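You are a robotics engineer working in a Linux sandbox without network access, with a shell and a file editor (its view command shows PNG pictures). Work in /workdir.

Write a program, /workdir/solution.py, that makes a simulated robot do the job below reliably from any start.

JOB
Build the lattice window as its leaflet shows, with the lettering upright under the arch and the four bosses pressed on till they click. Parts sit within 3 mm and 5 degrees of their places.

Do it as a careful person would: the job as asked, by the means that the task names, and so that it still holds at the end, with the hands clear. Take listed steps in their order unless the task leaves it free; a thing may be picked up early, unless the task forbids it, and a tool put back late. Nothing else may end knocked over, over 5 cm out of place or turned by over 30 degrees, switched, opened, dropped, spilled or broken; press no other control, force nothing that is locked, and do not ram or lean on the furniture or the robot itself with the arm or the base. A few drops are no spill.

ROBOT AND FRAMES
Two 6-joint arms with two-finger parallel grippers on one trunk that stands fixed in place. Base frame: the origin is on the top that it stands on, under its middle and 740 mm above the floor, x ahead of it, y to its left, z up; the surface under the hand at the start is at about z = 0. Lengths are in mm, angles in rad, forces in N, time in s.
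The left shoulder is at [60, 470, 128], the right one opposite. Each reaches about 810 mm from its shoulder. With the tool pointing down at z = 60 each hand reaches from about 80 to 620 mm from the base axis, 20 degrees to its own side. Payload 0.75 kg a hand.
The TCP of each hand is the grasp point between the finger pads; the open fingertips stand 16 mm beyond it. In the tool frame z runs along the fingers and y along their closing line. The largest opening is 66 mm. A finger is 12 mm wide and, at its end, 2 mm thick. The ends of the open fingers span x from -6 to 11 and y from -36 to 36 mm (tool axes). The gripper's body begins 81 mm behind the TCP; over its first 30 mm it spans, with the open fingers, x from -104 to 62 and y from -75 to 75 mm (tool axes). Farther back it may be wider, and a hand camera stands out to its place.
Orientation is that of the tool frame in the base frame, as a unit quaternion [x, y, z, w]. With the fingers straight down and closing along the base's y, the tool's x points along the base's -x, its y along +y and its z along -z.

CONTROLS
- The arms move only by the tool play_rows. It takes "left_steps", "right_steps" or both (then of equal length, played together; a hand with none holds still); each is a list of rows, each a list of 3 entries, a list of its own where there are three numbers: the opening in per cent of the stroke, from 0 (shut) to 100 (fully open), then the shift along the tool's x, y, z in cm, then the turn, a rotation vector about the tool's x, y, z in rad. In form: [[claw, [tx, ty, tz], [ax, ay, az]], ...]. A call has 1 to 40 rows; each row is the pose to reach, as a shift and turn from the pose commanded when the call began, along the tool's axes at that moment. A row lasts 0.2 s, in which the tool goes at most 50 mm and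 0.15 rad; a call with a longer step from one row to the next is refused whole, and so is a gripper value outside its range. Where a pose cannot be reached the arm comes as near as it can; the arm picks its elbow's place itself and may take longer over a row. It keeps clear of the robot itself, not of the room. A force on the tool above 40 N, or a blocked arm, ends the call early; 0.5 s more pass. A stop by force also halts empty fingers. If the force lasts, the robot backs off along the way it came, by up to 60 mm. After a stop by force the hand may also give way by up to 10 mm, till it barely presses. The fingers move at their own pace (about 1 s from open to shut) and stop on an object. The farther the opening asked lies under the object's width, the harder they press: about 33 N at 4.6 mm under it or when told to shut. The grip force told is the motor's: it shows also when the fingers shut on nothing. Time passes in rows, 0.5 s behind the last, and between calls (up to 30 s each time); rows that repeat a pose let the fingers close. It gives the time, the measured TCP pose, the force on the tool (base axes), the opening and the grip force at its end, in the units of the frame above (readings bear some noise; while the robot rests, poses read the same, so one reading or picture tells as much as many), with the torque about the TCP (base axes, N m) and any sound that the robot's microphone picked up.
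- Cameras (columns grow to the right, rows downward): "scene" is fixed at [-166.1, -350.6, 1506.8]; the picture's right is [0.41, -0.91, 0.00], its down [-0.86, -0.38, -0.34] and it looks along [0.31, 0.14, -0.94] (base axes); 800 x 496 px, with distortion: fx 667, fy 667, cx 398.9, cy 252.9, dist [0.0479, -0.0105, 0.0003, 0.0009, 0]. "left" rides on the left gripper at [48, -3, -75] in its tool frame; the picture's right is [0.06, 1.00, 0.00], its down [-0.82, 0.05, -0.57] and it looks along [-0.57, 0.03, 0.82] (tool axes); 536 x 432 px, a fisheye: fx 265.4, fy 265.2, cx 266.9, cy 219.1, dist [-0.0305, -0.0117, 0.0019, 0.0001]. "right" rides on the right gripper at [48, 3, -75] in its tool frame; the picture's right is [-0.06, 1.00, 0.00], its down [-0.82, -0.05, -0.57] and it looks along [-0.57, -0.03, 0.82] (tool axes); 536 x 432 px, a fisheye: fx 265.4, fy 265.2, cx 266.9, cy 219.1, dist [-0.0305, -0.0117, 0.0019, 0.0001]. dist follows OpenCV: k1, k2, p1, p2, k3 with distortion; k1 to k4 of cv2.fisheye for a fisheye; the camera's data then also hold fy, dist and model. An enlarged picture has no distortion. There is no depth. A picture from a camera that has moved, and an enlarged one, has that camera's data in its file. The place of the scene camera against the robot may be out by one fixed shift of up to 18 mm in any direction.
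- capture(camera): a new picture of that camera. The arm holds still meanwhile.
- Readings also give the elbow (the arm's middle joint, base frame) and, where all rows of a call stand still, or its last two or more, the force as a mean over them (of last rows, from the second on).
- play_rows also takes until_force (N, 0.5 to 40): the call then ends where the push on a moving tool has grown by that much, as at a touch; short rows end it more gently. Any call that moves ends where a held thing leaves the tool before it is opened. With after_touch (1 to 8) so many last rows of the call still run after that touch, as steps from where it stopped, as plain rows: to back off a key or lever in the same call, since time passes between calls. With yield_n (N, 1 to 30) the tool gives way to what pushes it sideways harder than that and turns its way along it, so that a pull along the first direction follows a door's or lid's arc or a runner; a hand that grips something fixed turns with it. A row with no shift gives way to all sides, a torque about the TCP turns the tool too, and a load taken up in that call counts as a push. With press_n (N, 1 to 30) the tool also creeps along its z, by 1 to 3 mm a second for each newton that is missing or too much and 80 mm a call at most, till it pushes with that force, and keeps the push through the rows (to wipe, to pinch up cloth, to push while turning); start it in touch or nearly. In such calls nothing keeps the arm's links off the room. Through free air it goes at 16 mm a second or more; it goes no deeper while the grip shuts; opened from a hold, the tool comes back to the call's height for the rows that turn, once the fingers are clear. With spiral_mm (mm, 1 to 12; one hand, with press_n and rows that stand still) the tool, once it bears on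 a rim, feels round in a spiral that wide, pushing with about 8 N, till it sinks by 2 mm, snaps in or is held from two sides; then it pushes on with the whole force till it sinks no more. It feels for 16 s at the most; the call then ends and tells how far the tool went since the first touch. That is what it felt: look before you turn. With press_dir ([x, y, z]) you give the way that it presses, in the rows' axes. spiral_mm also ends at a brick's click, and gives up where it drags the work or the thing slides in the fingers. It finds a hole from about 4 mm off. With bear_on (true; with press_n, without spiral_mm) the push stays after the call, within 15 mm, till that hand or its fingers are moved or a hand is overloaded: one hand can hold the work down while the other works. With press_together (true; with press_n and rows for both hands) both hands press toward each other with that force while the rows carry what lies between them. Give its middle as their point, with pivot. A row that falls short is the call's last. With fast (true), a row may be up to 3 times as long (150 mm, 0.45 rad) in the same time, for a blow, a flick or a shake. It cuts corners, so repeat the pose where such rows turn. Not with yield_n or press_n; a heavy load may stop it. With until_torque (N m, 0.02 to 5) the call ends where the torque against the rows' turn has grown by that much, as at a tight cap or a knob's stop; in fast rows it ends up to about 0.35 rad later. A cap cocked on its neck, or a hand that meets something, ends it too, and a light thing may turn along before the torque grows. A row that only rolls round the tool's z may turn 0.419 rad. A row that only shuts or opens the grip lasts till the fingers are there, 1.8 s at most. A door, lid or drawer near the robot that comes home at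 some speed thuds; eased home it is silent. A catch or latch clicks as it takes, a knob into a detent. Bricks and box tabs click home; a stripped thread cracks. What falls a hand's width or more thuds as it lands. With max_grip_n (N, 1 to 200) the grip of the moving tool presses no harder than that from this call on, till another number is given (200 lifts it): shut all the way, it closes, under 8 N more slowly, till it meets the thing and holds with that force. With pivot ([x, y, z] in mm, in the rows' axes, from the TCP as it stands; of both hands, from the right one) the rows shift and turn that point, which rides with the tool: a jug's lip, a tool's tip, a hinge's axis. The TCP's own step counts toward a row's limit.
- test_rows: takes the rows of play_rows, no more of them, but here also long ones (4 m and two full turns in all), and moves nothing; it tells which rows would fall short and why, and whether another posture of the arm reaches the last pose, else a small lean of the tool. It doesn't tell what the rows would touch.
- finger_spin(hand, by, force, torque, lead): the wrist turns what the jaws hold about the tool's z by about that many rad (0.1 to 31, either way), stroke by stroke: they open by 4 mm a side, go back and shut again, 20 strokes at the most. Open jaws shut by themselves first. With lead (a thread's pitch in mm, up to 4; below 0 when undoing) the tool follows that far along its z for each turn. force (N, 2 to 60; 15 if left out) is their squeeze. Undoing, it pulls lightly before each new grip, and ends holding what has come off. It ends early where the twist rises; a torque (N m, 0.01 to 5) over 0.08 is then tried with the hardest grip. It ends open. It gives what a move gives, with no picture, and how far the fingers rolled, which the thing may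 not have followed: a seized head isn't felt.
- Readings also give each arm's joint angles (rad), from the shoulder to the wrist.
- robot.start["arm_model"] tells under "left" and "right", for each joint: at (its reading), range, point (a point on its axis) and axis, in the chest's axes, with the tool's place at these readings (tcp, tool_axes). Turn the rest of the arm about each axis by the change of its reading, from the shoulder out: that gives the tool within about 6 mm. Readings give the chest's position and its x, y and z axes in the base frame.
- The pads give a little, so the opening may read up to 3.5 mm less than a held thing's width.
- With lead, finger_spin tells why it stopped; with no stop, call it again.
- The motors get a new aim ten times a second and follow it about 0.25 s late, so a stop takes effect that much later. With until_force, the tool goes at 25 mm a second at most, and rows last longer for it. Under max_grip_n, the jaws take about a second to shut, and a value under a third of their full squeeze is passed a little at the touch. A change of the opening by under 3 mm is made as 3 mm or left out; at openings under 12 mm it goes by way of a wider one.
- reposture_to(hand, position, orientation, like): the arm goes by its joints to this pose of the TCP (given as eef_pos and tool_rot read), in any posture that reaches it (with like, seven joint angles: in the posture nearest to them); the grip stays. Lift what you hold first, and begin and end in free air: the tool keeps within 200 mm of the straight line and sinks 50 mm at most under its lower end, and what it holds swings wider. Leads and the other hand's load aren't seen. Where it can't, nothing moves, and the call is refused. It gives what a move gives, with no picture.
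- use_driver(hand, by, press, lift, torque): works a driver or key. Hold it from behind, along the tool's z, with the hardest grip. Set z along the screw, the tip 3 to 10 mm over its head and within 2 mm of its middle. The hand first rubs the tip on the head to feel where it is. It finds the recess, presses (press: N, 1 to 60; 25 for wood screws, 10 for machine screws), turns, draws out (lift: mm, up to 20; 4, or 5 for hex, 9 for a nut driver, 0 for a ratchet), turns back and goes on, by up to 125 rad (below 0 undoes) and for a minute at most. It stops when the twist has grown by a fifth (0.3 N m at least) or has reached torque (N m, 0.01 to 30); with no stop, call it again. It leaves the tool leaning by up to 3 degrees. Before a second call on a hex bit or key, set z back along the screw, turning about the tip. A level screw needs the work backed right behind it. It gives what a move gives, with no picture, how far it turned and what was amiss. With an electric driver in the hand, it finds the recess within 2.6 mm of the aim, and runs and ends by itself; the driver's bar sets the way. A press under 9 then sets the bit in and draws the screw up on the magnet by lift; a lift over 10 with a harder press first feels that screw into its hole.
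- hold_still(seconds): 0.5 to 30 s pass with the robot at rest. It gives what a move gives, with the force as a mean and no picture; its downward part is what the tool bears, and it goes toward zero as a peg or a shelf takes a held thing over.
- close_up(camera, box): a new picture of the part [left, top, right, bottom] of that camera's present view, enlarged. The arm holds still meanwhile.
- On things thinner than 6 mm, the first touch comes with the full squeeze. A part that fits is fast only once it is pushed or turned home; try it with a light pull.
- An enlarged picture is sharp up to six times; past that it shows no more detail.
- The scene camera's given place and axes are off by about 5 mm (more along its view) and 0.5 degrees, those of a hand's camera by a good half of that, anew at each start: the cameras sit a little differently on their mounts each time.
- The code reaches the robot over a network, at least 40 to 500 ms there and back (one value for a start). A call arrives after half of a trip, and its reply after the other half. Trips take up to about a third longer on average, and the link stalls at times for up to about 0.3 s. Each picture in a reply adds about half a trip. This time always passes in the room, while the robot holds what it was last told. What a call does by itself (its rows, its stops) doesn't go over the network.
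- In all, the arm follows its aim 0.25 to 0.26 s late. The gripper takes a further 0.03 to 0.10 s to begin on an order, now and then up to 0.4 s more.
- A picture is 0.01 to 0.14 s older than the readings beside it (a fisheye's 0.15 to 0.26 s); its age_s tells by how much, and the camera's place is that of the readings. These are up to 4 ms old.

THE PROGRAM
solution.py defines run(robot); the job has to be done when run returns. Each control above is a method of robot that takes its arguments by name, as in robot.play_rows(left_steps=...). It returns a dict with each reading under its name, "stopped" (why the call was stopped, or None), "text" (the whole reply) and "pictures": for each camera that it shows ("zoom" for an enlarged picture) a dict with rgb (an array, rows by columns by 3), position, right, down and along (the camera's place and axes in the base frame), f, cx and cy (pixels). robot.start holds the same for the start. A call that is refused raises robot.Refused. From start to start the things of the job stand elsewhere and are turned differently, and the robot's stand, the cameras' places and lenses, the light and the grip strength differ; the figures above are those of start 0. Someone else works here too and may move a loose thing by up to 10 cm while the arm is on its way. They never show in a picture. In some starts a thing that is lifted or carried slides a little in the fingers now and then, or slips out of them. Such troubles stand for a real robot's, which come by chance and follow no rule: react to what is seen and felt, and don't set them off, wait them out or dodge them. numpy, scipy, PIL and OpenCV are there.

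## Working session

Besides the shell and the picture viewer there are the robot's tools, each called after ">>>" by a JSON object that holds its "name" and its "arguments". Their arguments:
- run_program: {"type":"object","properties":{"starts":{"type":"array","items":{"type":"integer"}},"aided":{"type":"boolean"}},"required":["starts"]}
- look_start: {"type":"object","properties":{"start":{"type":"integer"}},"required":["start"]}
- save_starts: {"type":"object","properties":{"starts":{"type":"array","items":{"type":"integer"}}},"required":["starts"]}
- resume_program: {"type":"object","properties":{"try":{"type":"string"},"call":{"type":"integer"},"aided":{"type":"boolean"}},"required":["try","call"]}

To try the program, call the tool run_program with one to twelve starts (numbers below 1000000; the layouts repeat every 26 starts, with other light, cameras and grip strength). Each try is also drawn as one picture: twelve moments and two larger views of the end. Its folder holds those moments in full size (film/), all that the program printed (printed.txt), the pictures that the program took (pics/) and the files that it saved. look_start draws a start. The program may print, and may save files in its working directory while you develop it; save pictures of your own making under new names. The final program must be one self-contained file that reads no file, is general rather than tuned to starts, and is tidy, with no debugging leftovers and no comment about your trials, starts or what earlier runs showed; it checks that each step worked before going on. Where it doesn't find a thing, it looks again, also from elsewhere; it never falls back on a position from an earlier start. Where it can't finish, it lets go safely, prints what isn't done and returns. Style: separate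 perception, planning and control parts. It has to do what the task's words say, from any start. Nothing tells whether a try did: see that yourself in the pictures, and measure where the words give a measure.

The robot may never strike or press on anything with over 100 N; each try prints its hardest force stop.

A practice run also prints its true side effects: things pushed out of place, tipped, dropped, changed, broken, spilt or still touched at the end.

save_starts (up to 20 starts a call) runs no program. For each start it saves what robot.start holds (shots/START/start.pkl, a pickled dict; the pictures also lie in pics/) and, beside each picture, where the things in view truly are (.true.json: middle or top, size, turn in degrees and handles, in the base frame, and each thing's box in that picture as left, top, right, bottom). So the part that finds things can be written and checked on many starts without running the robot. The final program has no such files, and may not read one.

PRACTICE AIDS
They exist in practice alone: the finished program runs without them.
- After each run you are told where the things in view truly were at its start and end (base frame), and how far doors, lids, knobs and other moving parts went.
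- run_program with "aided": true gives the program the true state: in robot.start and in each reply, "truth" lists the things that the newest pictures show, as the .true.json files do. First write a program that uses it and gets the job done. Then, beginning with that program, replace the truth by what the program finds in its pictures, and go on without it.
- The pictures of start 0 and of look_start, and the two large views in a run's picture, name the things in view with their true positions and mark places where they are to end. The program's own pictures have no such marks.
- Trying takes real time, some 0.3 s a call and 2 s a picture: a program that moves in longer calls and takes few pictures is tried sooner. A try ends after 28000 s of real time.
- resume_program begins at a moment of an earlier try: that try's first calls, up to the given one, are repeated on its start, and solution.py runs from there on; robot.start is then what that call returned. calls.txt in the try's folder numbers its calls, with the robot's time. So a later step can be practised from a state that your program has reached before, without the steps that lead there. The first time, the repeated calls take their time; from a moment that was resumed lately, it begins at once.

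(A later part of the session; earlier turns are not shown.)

View /workdir/dev/sheet0.jpg

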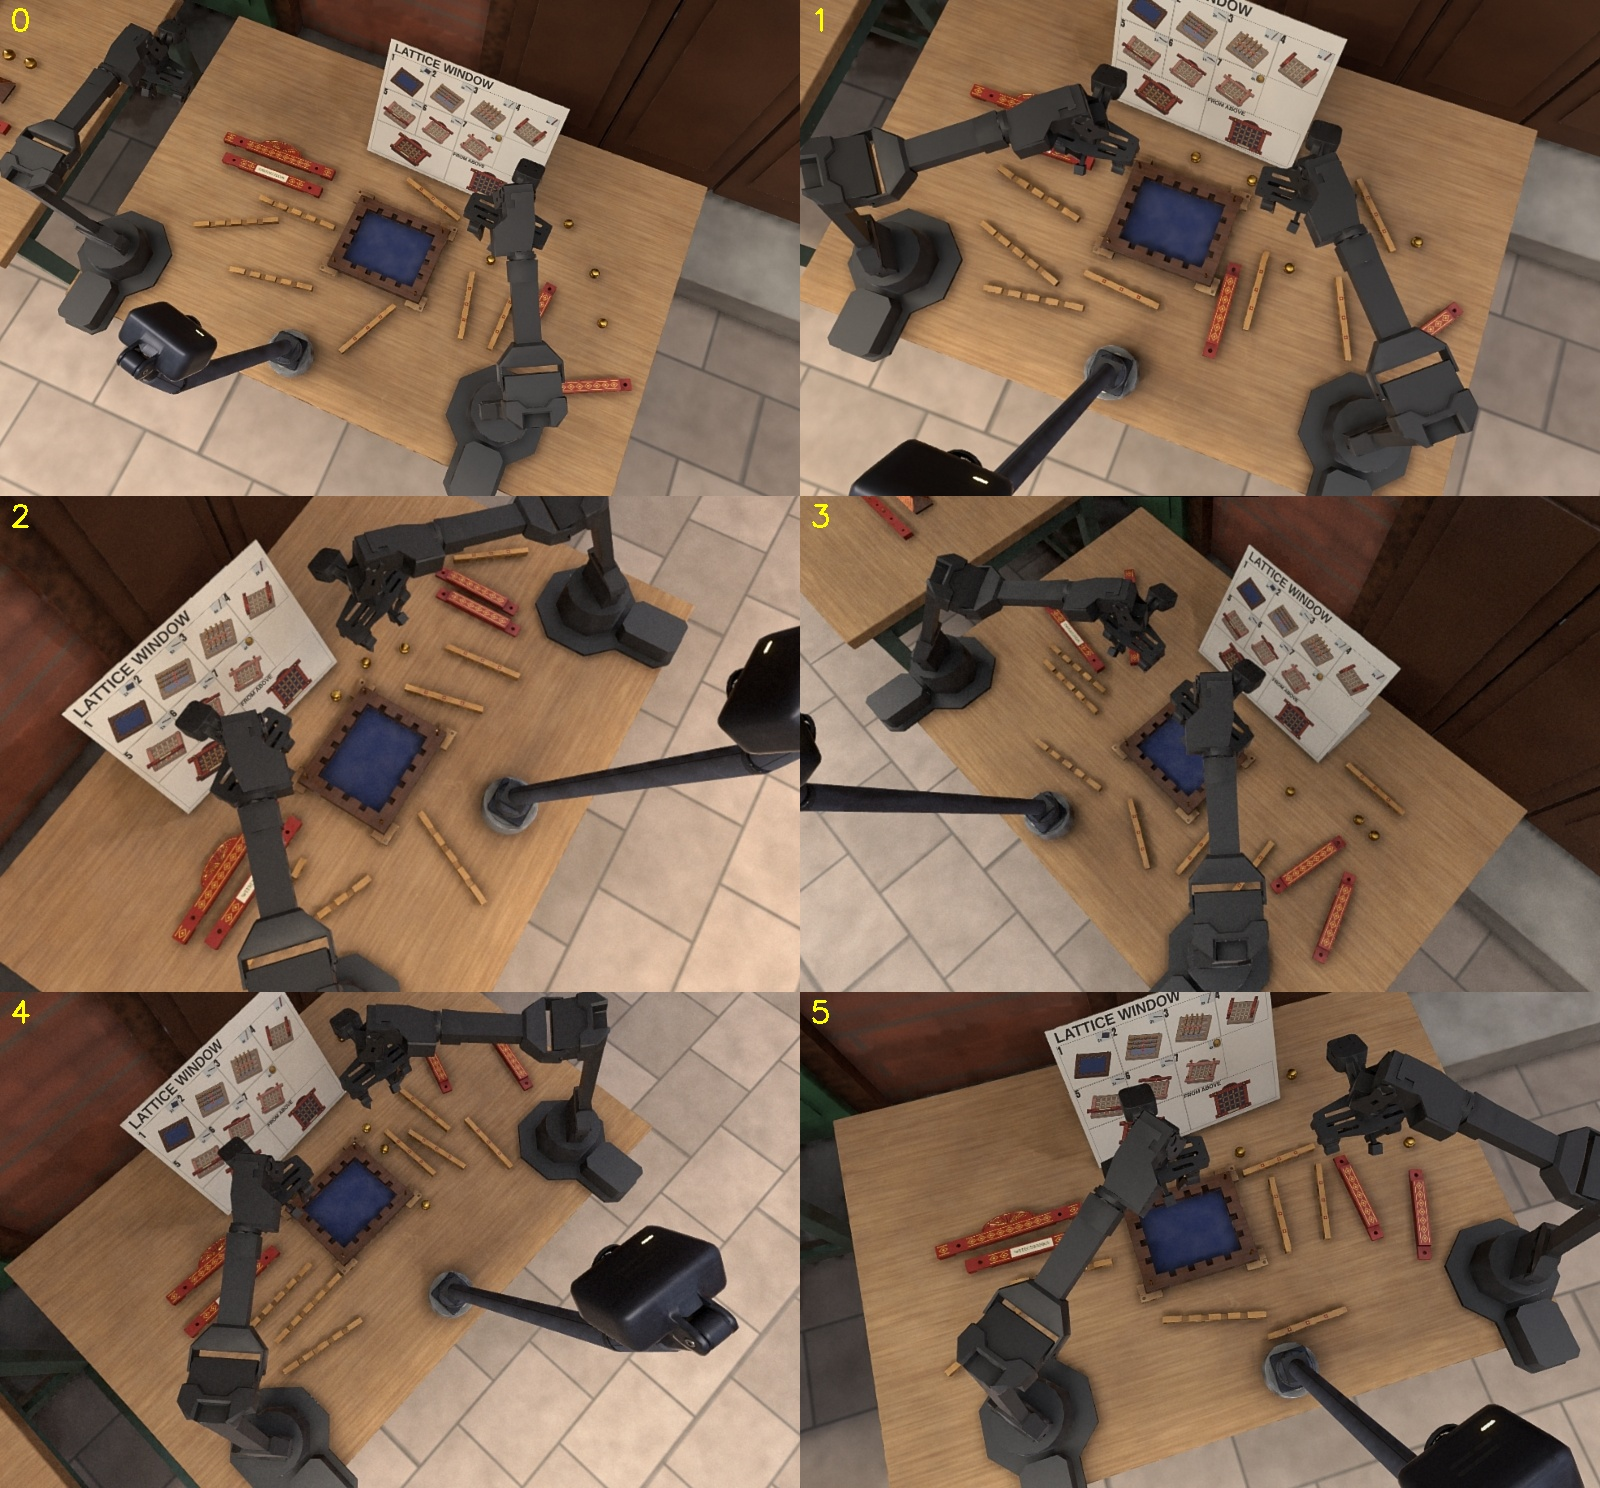

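View /workdir/dev/sheet3.jpg

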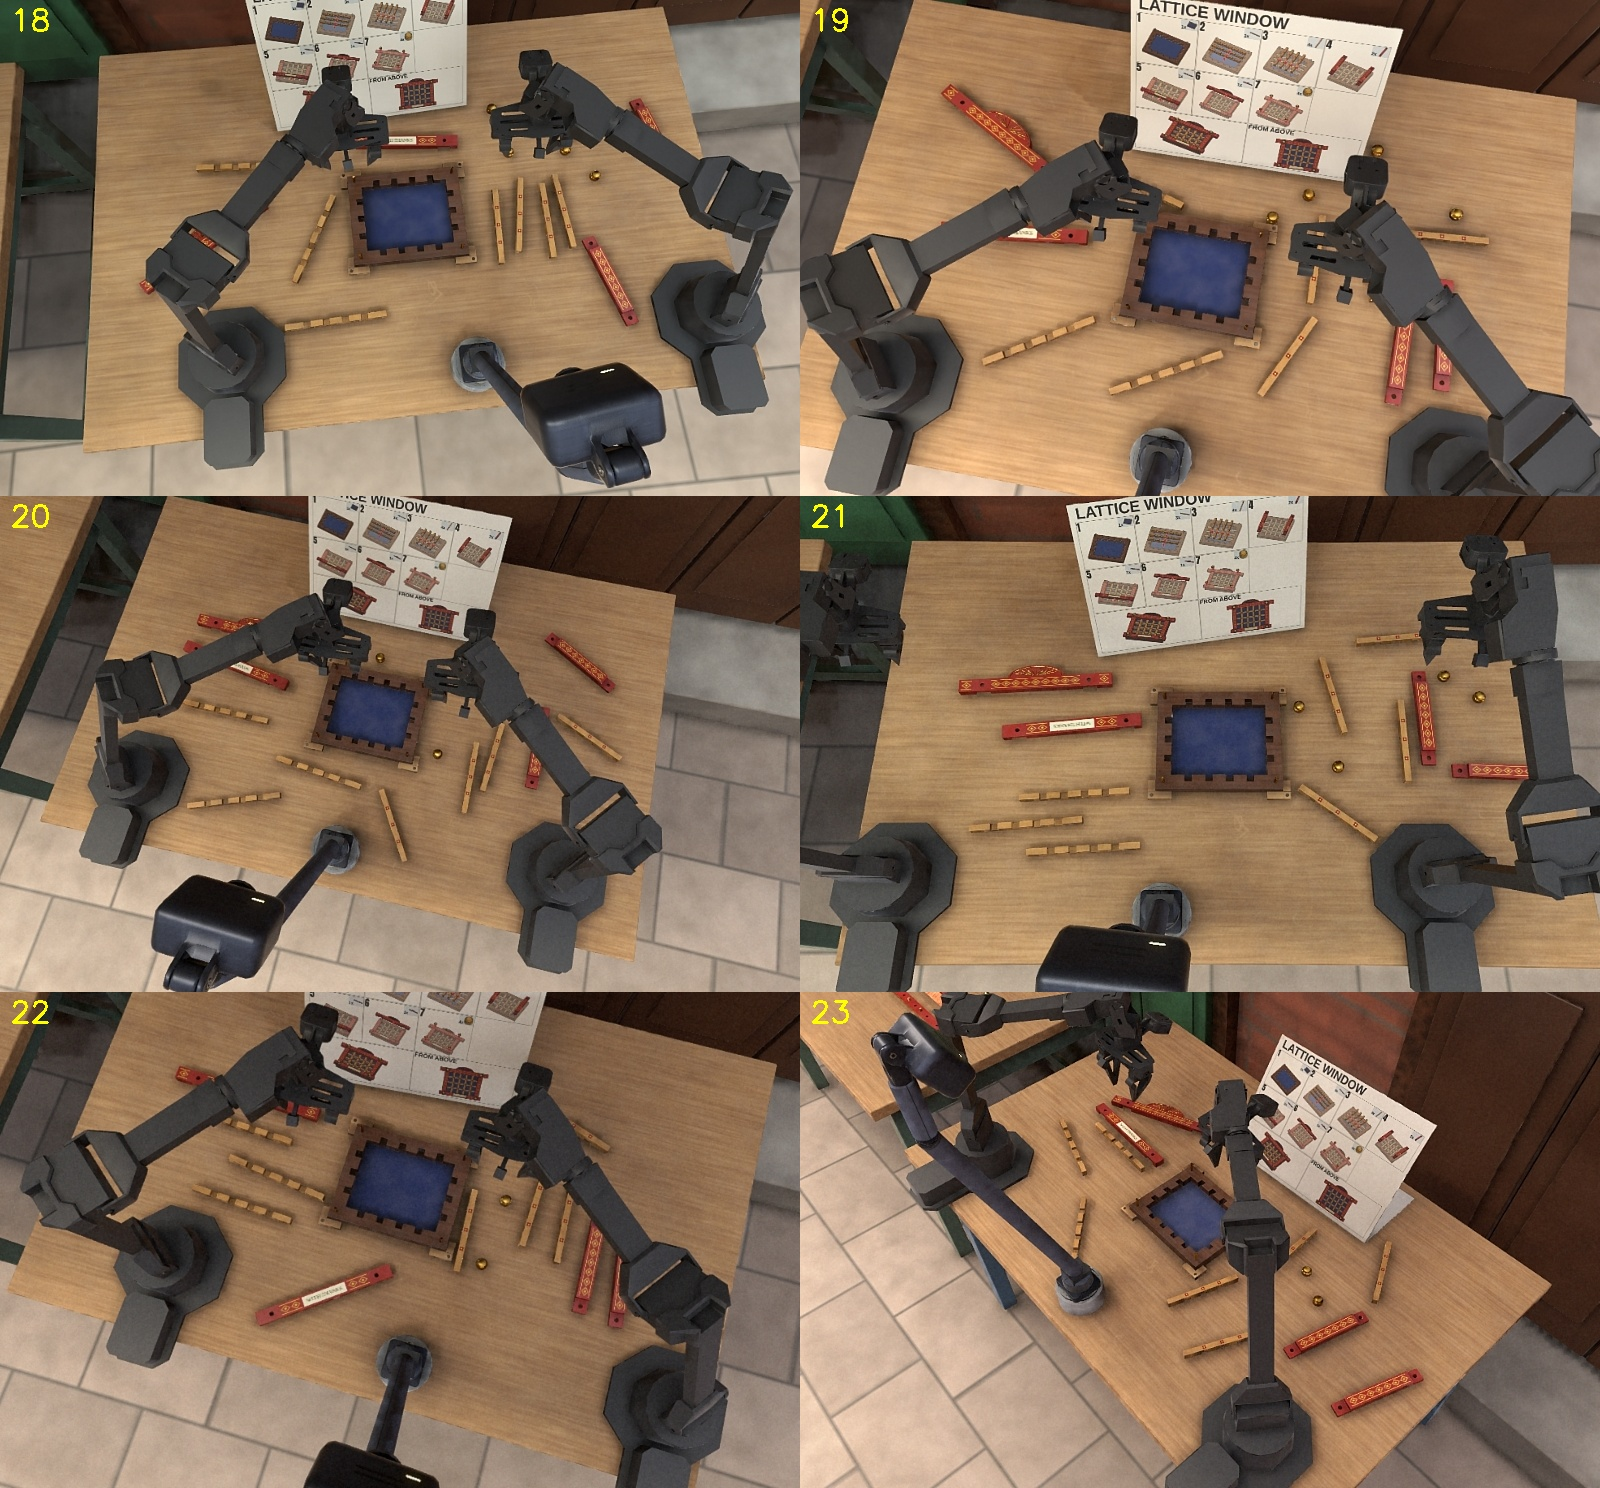

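```bash
cd /workdir && cat > solution.py <<'E'
import pickle
def run(robot):
    print([m for m in dir(robot) if not m.startswith('_')])
    print(robot.start.get('truth'))
    out=[]
    for box in [[265,0,525,165],[275,20,395,75],[390,15,510,75],[280,65,400,125],[385,60,505,120],[290,100,510,160],[340,180,500,310],[150,160,350,250],[160,280,350,370],[480,150,700,300],[340,180,420,240],[420,250,500,310]]:
        r=robot.close_up(camera='scene',box=box)
        out.append(r)
    print(r['text'])
    print({k:v for k,v in r['pictures']['zoom'].items() if k!='rgb'},r['pictures']['zoom']['rgb'].shape, r.keys())
E
```

```text
(no output)
```

>>> {"name": "run_program", "arguments": {"starts": [21], "aided": true}}

```text
start 21: the program ran to its end; ended at 10 s after 12 calls; force stops 0; side effects: none; picture: runs/004_start21/film.png
truly, at the start (base frame, mm): long lattice bar middle [114.0, 143.0, 8.0], turned -86.0 degrees; long lattice bar middle [215.0, 166.0, 8.0], turned -86.0 degrees; long lattice bar middle [159.0, 249.0, 8.0], turned 95.0 degrees; flowered lattice bar middle [181.0, -314.0, 8.0], turned 53.0 degrees; flowered lattice bar middle [540.0, -457.0, 8.0], turned 95.0 degrees; flowered lattice bar middle [417.0, -321.0, 8.0], turned 12.0 degrees; flowered lattice bar middle [323.0, -449.0, 8.0], turned -1.0 degrees; window jamb middle [372.0, -493.0, 8.0], turned 0.0 degrees; window jamb middle [261.0, -631.0, 8.0], turned 88.0 degrees; window sill middle [350.0, 179.0, 8.0], turned 96.0 degrees; arched lintel middle [452.0, 257.0, 8.0], turned -86.0 degrees; corner boss middle [271.0, -323.0, 8.0], turned -166.0 degrees; corner boss middle [393.0, -256.0, 8.0], turned -7.0 degrees; corner boss middle [414.0, -604.0,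 8.0], turned 86.0 degrees; corner boss middle [459.0, -542.0, 8.0], turned 155.0 degrees
truly, at the end (base frame, mm): long lattice bar middle [114.0, 143.0, 8.0], turned -86.0 degrees; long lattice bar middle [215.0, 166.0, 8.0], turned -86.0 degrees; long lattice bar middle [159.0, 249.0, 8.0], turned 95.0 degrees; flowered lattice bar middle [181.0, -314.0, 8.0], turned 53.0 degrees; flowered lattice bar middle [540.0, -457.0, 8.0], turned 95.0 degrees; flowered lattice bar middle [417.0, -321.0, 8.0], turned 12.0 degrees; flowered lattice bar middle [323.0, -449.0, 8.0], turned -1.0 degrees; window jamb middle [372.0, -493.0, 8.0], turned 0.0 degrees; window jamb middle [261.0, -631.0, 8.0], turned 88.0 degrees; window sill middle [350.0, 179.0, 8.0], turned 96.0 degrees; arched lintel middle [452.0, 257.0, 8.0], turned -86.0 degrees; corner boss middle [271.0, -323.0, 8.0], turned -166.0 degrees; corner boss middle [393.0, -256.0, 8.0], turned -7.0 degrees; corner boss middle [414.0, -604.0, 8.0], turned 86.0 degrees; corner boss middle [459.0, -542.0, 8.0], turned 155.0 degrees
']
[{'name': 'long lattice bar', 'centre': [114.0, 143.0, 8.0], 'size': [202.0, 12.0, 16.0], 'yaw': -86.0, 'tilt': 0, 'foot_top_z': [0.0, 16.0]}, {'name': 'long lattice bar', 'centre': [215.0, 166.0, 8.0], 'size': [202.0, 12.0, 16.0], 'yaw': -86.0, 'tilt': 0, 'foot_top_z': [0.0, 16.0]}, {'name': 'long lattice bar', 'centre': [159.0, 249.0, 8.0], 'size': [202.0, 12.0, 16.0], 'yaw': 95.0, 'tilt': 0, 'foot_top_z': [0.0, 16.0]}, {'name': 'flowered lattice bar', 'centre': [181.0, -314.0, 8.0], 'size': [164.0, 12.0, 16.0], 'yaw': 53.0, 'tilt': 0, 'foot_top_z': [0.0, 16.0]}, {'name': 'flowered lattice bar', 'centre': [540.0, -457.0, 8.0], 'size': [164.0, 12.0, 16.0], 'yaw': 95.0, 'tilt': 0,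 'foot_top_z': [0.0, 16.0]}, {'name': 'flowered lattice bar', 'centre': [417.0, -321.0, 8.0], 'size': [164.0, 12.0, 16.0], 'yaw': 12.0, 'tilt': 0, 'foot_top_z': [0.0, 16.0]}, {'name': 'flowered lattice bar', 'centre': [323.0, -449.0, 8.0], 'size': [164.0, 12.0, 16.0], 'yaw': -1.0, 'tilt': 0, 'foot_top_z': [0.0, 16.0]}, {'name': 'window jamb', 'centre': [372.0, -493.0, 8.0], 'size': [194.0, 26.0, 16.0], 'yaw': 0.0, 'tilt': 0, 'foot_top_z': [0.0, 16.0]}, {'name': 'window jamb', 'centre': [261.0, -631.0, 8.0], 'size': [194.0, 26.0, 16.0], 'yaw': 88.0, 'tilt': 0, 'foot_top_z': [0.0, 16.0]}, {'name': 'window sill', 'centre': [350.0, 179.0, 8.0], 'size': [264.0, 26.0, 16.0], 'yaw': 96.0, 'tilt': 0, 'foot_top_z': [0.0, 16.0]}, {'name': 'arched lintel', 'centre': [452.0, 257.0, 8.0], 'size': [296.0, 50.0, 16.0], 'yaw': -86.0, 'tilt': 0, 'foot_top_z': [0.0, 16.0]}, {'name': 'corner boss', 'centre': [271.0, -323.0, 8.0], 'size': [23.0, 23.0, 16.0], 'yaw': -166.0, 'tilt': 0, 'foot_top_z': [0.0, 16.0]}, {'name': 'corner boss', 'centre': [393.0, -256.0, 8.0], 'size': [23.0, 23.0, 16.0], 'yaw': -7.0, 'tilt': 0, 'foot_top_z': [0.0, 16.0]}, {'name': 'corner boss', 'centre': [414.0, -604.0, 8.0], 'size': [23.0, 23.0, 16.0], 'yaw': 86.0, 'tilt': 0, 'foot_top_z': [0.0, 16.0]}, {'name': 'corner boss', 'centre': [459.0, -542.0, 8.0], 'size': [23.0, 23.0, 16.0], 'yaw': 155.0, 'tilt': 0, 'foot_top_z': [0.0, 16.0]}]
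8.32 times; it has an f, cx and cy of its own
{'position': array([-117.5,  -50.6, 1184.2]), 'right': array([ 0.006, -1.   ,  0.   ]), 'down': array([-0.9419, -0.0057, -0.336 ]), 'along': array([ 0.336 ,  0.002 , -0.9419]), 'f': 5475.5, 'cx': -108.0, 'cy': 24.1, 'age_s': 0.04} (499, 800, 3) dict_keys(['stopped', 'text', '8.32 times; it has an f, cx and cy of its own', 'truth', 'pictures'])
```

```bash
cd /workdir && ls runs/004_start21 runs/004_start21/*/; head -c 600 runs/004_start21/printed.txt; cat runs/004_start21/calls.txt; cat > dev/mont.py <<'E'
import sys,cv2,numpy as np
def mont(files,out,cols=2,w=None):
    ims=[cv2.imread(f) if isinstance(f,str) else f for f in files]
    if w: ims=[cv2.resize(i,(w,int(i.shape[0]*w/i.shape[1])),interpolation=cv2.INTER_AREA if w<i.shape[1] else cv2.INTER_CUBIC) for i in ims]
    W=max(i.shape[1] for i in ims)
    rows=[]
    for k in range(0,len(ims),cols):
        g=ims[k:k+cols];H=max(i.shape[0] for i in g)
        r=np.zeros((H,W*cols,3),np.uint8)
        for j,i in enumerate(g): r[:i.shape[0],j*W:j*W+i.shape[1]]=i
        rows.append(r)
    cv2.imwrite(out,np.vstack(rows))
if __name__=='__main__':
    mont(sys.argv[4:],sys.argv[1],int(sys.argv[2]),int(sys.argv[3]) or None)
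E
cd runs/004_start21/pics; python3 /workdir/dev/mont.py /workdir/dev/a.jpg 2 0 00[2-6]_zoom.png;  python3 /workdir/dev/mont.py /workdir/dev/b.jpg 2 0 00[7-9]_zoom.png 01*_zoom.png
```

```text
runs/004_start21:
calls.txt
film
film.png
pics
printed.txt
solution.py

runs/004_start21/film/:
00_0s.png
01_0s.png
02_0s.png
03_5s.png
04_5s.png
05_5s.png
06_5s.png
07_5s.png
08_5s.png
09_10s.png
10_10s.png
11_10s.png

runs/004_start21/pics/:
000_left.json
000_left.png
000_right.json
000_right.png
000_scene.json
000_scene.png
001_zoom.json
001_zoom.png
002_zoom.json
002_zoom.png
003_zoom.json
003_zoom.png
004_zoom.json
004_zoom.png
005_zoom.json
005_zoom.png
006_zoom.json
006_zoom.png
007_zoom.json
007_zoom.png
009_zoom.json
009_zoom.png
010_zoom.json
010_zoom.png
011_zoom.json
011_zoom.png
012_zoom.json
012_zoom.png
013_zoom.json
013_zoom.png
['Refused', 'start']
[{'name': 'long lattice bar', 'centre': [114.0, 143.0, 8.0], 'size': [202.0, 12.0, 16.0], 'yaw': -86.0, 'tilt': 0, 'foot_top_z': [0.0, 16.0]}, {'name': 'long lattice bar', 'centre': [215.0, 166.0, 8.0], 'size': [202.0, 12.0, 16.0], 'yaw': -86.0, 'tilt': 0, 'foot_top_z': [0.0, 16.0]}, {'name': 'long lattice bar', 'centre': [159.0, 249.0, 8.0], 'size': [202.0, 12.0, 16.0], 'yaw': 95.0, 'tilt': 0, 'foot_top_z': [0.0, 16.0]}, {'name': 'flowered lattice bar', 'centre': [181.0, -314.0, 8.0], 'size': [164.0, 12.0, 16.0], 'yaw': 53.0, 'tilt': 0, 'foot_top_z': [0.0, 16.0]}, {'name'1 0.3 s close_up
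2 1.2 s close_up
3 2.0 s close_up
4 2.8 s close_up
5 3.5 s close_up
6 4.3 s close_up
7 5.2 s close_up
8 5.9 s close_up
9 6.8 s close_up
10 7.6 s close_up
11 8.4 s close_up
12 9.1 s close_up
```

View /workdir/dev/a.jpg

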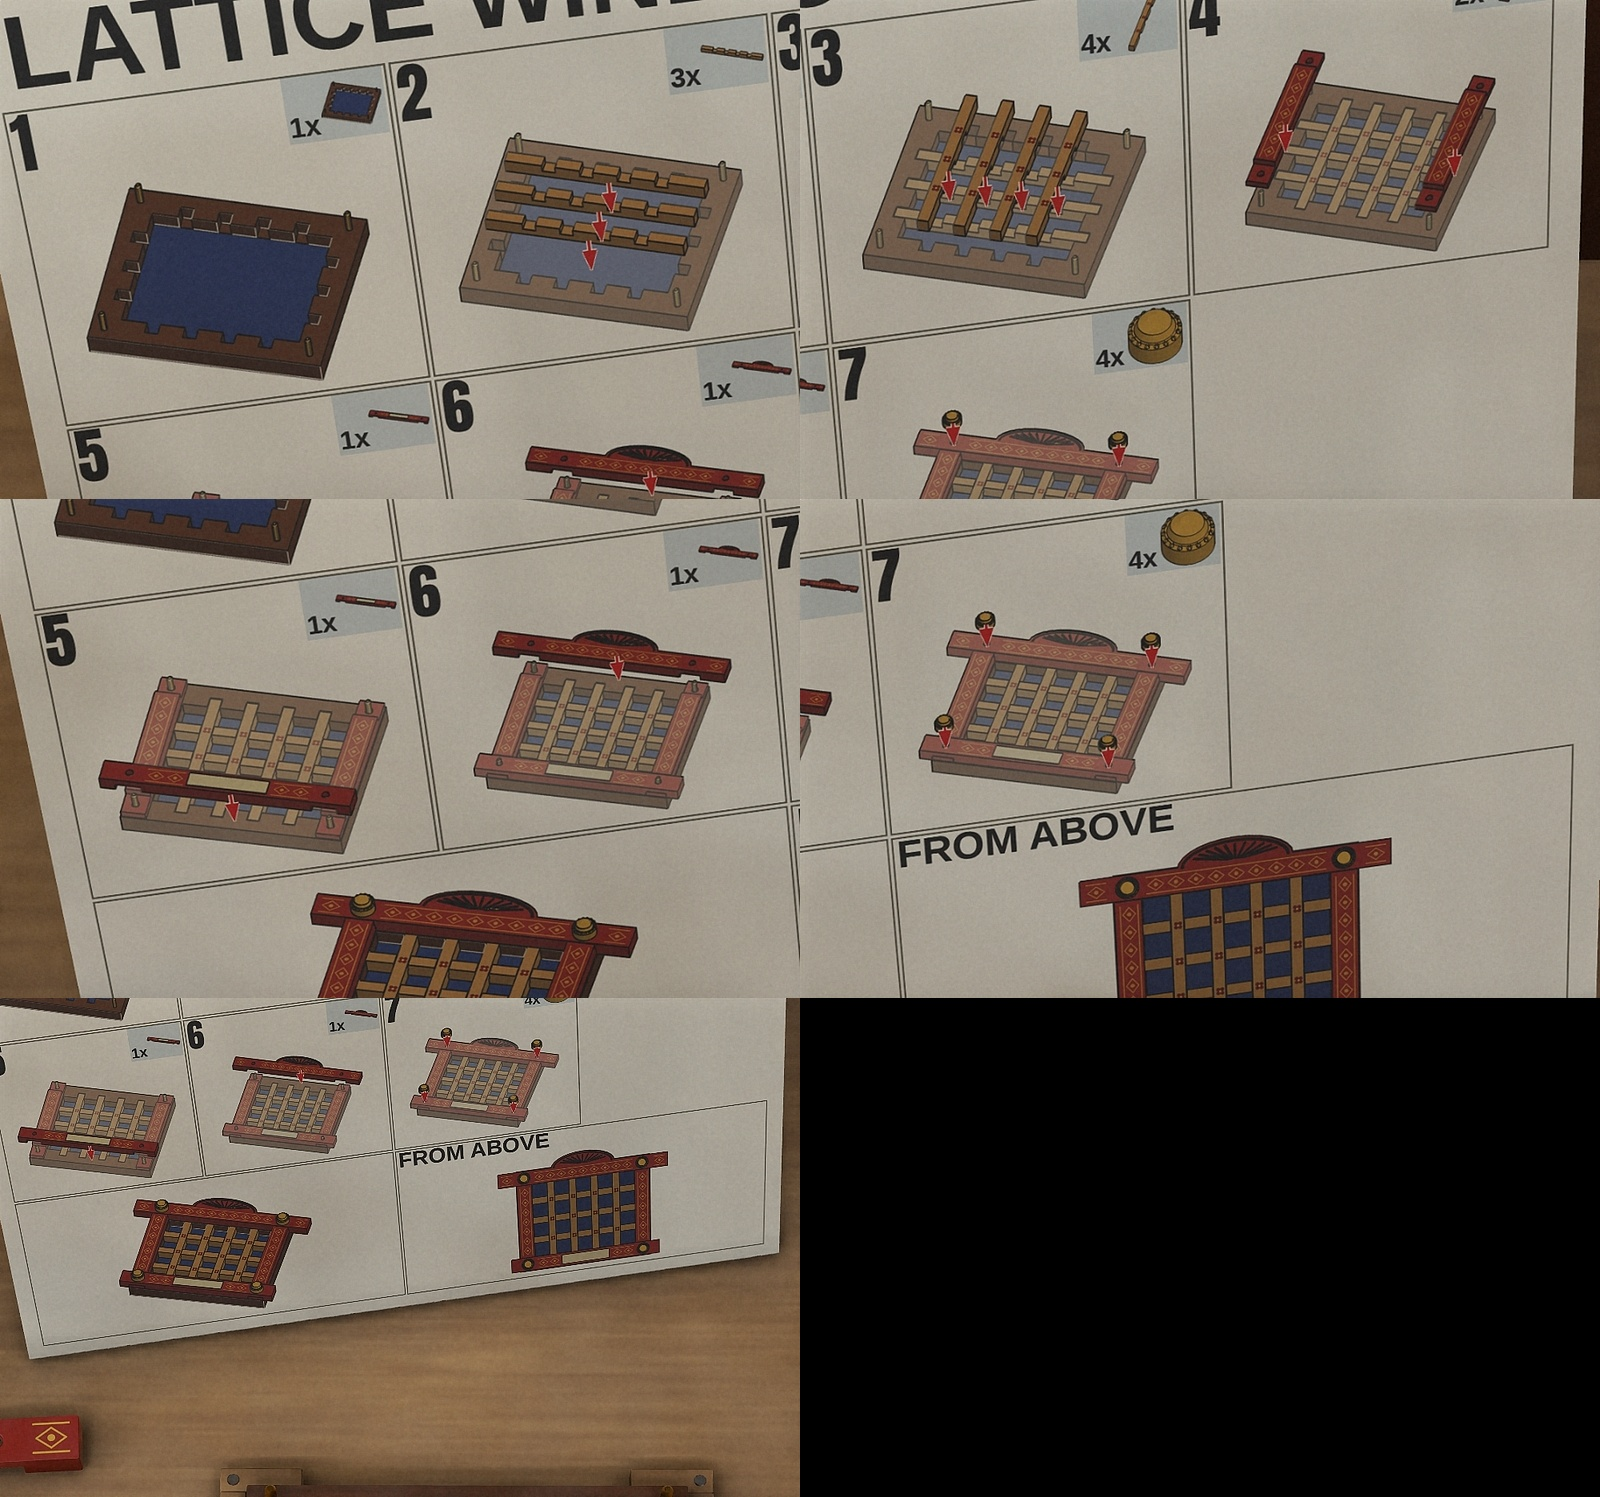

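View /workdir/dev/b.jpg

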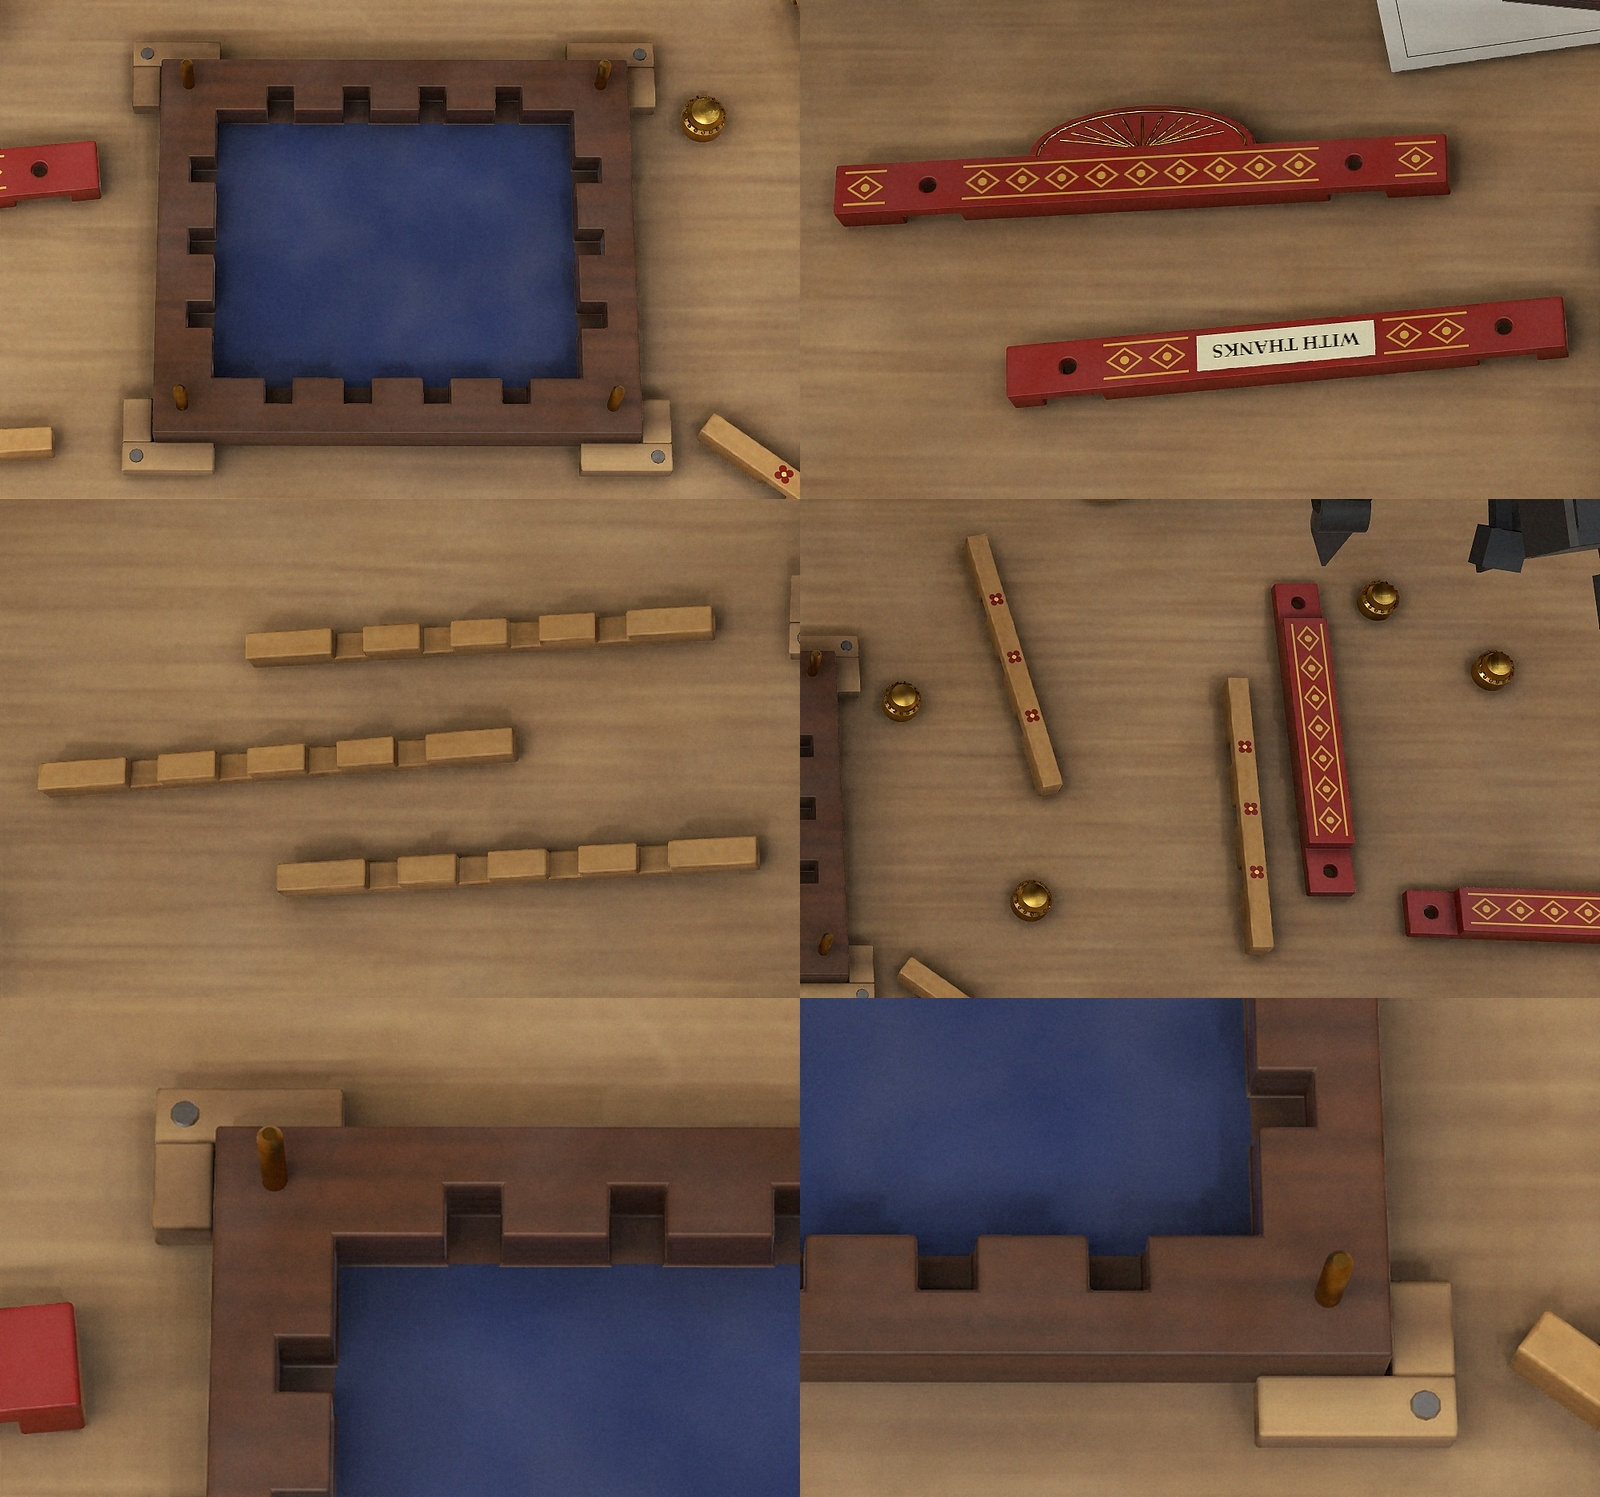

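```bash
cd /workdir
cat > dev/lib0.py <<'E'
import numpy as np, pickle, time, os
from scipy.spatial.transform import Rotation as Rot
def pose(p,R):
    T=np.eye(4);T[:3,:3]=R;T[:3,3]=p;return T
def down(p,yaw=0,pitch=0,roll=0):
    return pose(p,Rot.from_euler('z',yaw).as_matrix()@np.diag([-1.,1,-1])@Rot.from_euler('YX',[pitch,roll]).as_matrix())
LOG=[]
class Arm:
    def __init__(s,robot,side):
        s.r=robot;s.side=side;s.last=robot.start;s.cmd=s.read();s.claw=100
    def read(s):
        return pose(s.last[s.side+'_eef_pos'],Rot.from_quat(s.last[s.side+'_tool_rot']).as_matrix())
    def play(s,Ts,claw=None,tag='',**kw):
        if claw is not None:s.claw=claw
        rows=[]
        for T in Ts:
            D=np.linalg.inv(s.cmd)@T
            rows.append([s.claw,list(map(float,D[:3,3]/10)),list(map(float,Rot.from_matrix(D[:3,:3]).as_rotvec()))])
        t=time.time()
        s.last=s.r.play_rows(**{s.side+'_steps':rows},**kw)
        s.cmd=Ts[-1].copy()
        LOG.append(dict(kind='move',side=s.side,tag=tag,cmd=s.cmd.copy(),read=s.read(),rep={k:v for k,v in s.last.items() if k!='pictures'},npic=len(s.last.get('pictures') or {}),dt=time.time()-t))
        return s.last
    def go(s,T,step=30,hold=0,**kw):
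        d=T[:3,3]-s.cmd[:3,3];rv=Rot.from_matrix(s.cmd[:3,:3].T@T[:3,:3]).as_rotvec()
        n=int(max(1,np.ceil(np.linalg.norm(d)/step),np.ceil(np.linalg.norm(rv)/0.14)))
        Ts=[pose(s.cmd[:3,3]+d*k/n,s.cmd[:3,:3]@Rot.from_rotvec(rv*k/n).as_matrix()) for k in range(1,n+1)]+[T]*hold
        return s.play(Ts,**kw)
    def shot(s,box=None,tag='',cam=None):
        cam=cam or s.side
        t=time.time()
        r=s.r.capture(camera=cam) if box is None else s.r.close_up(camera=cam,box=box)
        p=r['pictures'][cam if box is None else 'zoom']
        LOG.append(dict(kind='pic',side=s.side,cam=cam,tag=tag,cmd=s.cmd.copy(),read=s.read(),q=s.last[s.side+'_joint angles'],width=s.last[s.side+'_gripper_width'],pic=p,rep={k:v for k,v in r.items() if k!='pictures'},dt=time.time()-t))
        return p
def save(): pickle.dump(LOG,open('log.pkl','wb'))
E
cat > dev/e1.py <<'E'
def run(robot):
    print(os.getcwd(),os.cpu_count())
    R=Arm(robot,'right');L=Arm(robot,'left')
    c=np.array([320,-100,0.])
    r=R.go(down(c+[-40,0,200]));print(r['text'],r.keys())
    R.shot();print(LOG[-1]['rep'])
    for p,yaw,pitch in [([0,0,120],0,0),([0,0,80],0,0),([0,0,100],1.57,0),([-20,0,170],0,0.5),([0,-60,100],0.8,0)]:
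        R.go(down(c+p,yaw,pitch),hold=2);R.shot()
    R.go(down(c+[0,0,80]),hold=2)
    R.shot([134,108,402,324]);R.shot([0,0,536,432]);R.shot([0,0,200,200]);R.shot([100,0,436,216])
    base=down(c+[0,0,80])
    for ax in range(3):
        for d in [1,2,3,4,6,8,10,9,8,7,6,5,4,3,2,1,0,-2,-4,-6,-4,-2,0]:
            T=base.copy();T[ax,3]+=d;R.go(T,tag=f'ax{ax}')
    for i in range(3): R.go(base,tag='still')
    save()
E
cat dev/lib0.py dev/e1.py > solution.py
```

```text
(no output)
```

>>> {"name": "run_program", "arguments": {"starts": [0]}}

```text
start 0: the program ran to its end; ended at 81 s after 89 calls; force stops 0; side effects: none; picture: runs/005_start0/film.png
truly, at the start (base frame, mm): long lattice bar middle [141.0, 124.0, 8.0], turned 99.0 degrees; long lattice bar middle [235.0, 265.0, 8.0], turned -63.0 degrees; long lattice bar middle [315.0, 143.0, 8.0], turned 90.0 degrees; flowered lattice bar middle [265.0, -320.0, 8.0], turned 12.0 degrees; flowered lattice bar middle [123.0, -134.0, 8.0], turned 155.0 degrees; flowered lattice bar middle [480.0, -147.0, 8.0], turned -107.0 degrees; flowered lattice bar middle [270.0, -408.0, 8.0], turned -2.0 degrees; window jamb middle [294.0, -473.0, 8.0], turned -6.0 degrees; window jamb middle [198.0, -631.0, 8.0], turned -63.0 degrees; window sill middle [383.0, 245.0, 8.0], turned 92.0 degrees; arched lintel middle [448.0, 253.0, 8.0], turned -88.0 degrees; corner boss middle [552.0, -470.0, 8.0], turned 141.0 degrees; corner boss middle [349.0, -619.0, 8.0], turned -49.0 degrees; corner boss middle [390.0, -332.0, 8.0], turned -71.0 degrees; corner boss middle [456.0, -566.0, 8.0], turned -36.0 degrees; window frame middle [320.0, -100.0, 24.0], turned -90.0 degrees
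truly, at the end (base frame, mm): long lattice bar middle [141.0, 124.0, 8.0], turned 99.0 degrees; long lattice bar middle [235.0, 265.0, 8.0], turned -63.0 degrees; long lattice bar middle [315.0, 143.0, 8.0], turned 90.0 degrees; flowered lattice bar middle [265.0, -320.0, 8.0], turned 12.0 degrees; flowered lattice bar middle [123.0, -134.0, 8.0], turned 155.0 degrees; flowered lattice bar middle [480.0, -147.0, 8.0], turned -107.0 degrees; flowered lattice bar middle [270.0, -408.0, 8.0], turned -2.0 degrees; window jamb middle [294.0, -473.0, 8.0], turned -6.0 degrees; window jamb middle [198.0, -631.0, 8.0], turned -63.0 degrees; window sill middle [383.0, 245.0, 8.0], turned 92.0 degrees; arched lintel middle [448.0, 253.0, 8.0], turned -88.0 degrees; corner boss middle [552.0, -470.0, 8.0], turned 141.0 degrees; corner boss middle [349.0, -619.0, 8.0], turned -49.0 degrees; corner boss middle [390.0, -332.0, 8.0], turned -71.0 degrees; corner boss middle [456.0, -566.0, 8.0], turned -36.0 degrees; window frame middle [320.0, -100.0, 24.0], turned -90.0 degrees
/workdir/runs/005_start0 2
time: 2.6
left_eef_pos: [395.1, 469.7, 204.0]
left_tool_rot: [-0.001, 1.0, 0.001, -0.005]
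left_contact_force: [4.0, -0.2, 4.3]
left_torque: [0.06, 0.27, 0.02]
left_gripper_width: 66.0
left_gripper_force: 0.1
left_joint angles: [0.002, -0.07, 0.0, 1.733, -0.002, 1.489, 0.002]
left_elbow: [98.8, 470.0, 431.0]
right_eef_pos: [279.9, -105.0, 199.9]
right_tool_rot: [0.001, 1.0, -0.005, -0.001]
right_contact_force: [-6.1, -12.3, -4.3]
right_torque: [-0.22, 0.16, 0.04]
right_gripper_width: 66.0
right_gripper_force: 0.1
right_joint angles: [1.03, 0.237, 0.0, 1.354, -0.003, 1.562, 1.031]
right_elbow: [126.2, -359.9, 406.1]
right joints allow a turn about the tool's z of: [1.92, -4.014]
chest position: [-0.0, 0.2, 127.8]
chest axes: [[1.0, 0.0, 0.0], [0.0, 1.0, 0.0], [0.0, 0.0, 1.0]] dict_keys(['stopped', 'text', 'time', 'left_eef_pos', 'left_tool_rot', 'left_contact_force', 'left_torque', 'left_gripper_width', 'left_gripper_force', 'left_joint angles', 'left_elbow', 'right_eef_pos', 'right_tool_rot', 'right_contact_force', 'right_torque', 'right_gripper_width', 'right_gripper_force', 'right_joint angles', 'right_elbow', "right joints allow a turn about the tool's z of", 'chest position', 'chest axes', 'pictures'])
{'stopped': None, 'text': 'taken', 'taken': ''}
```

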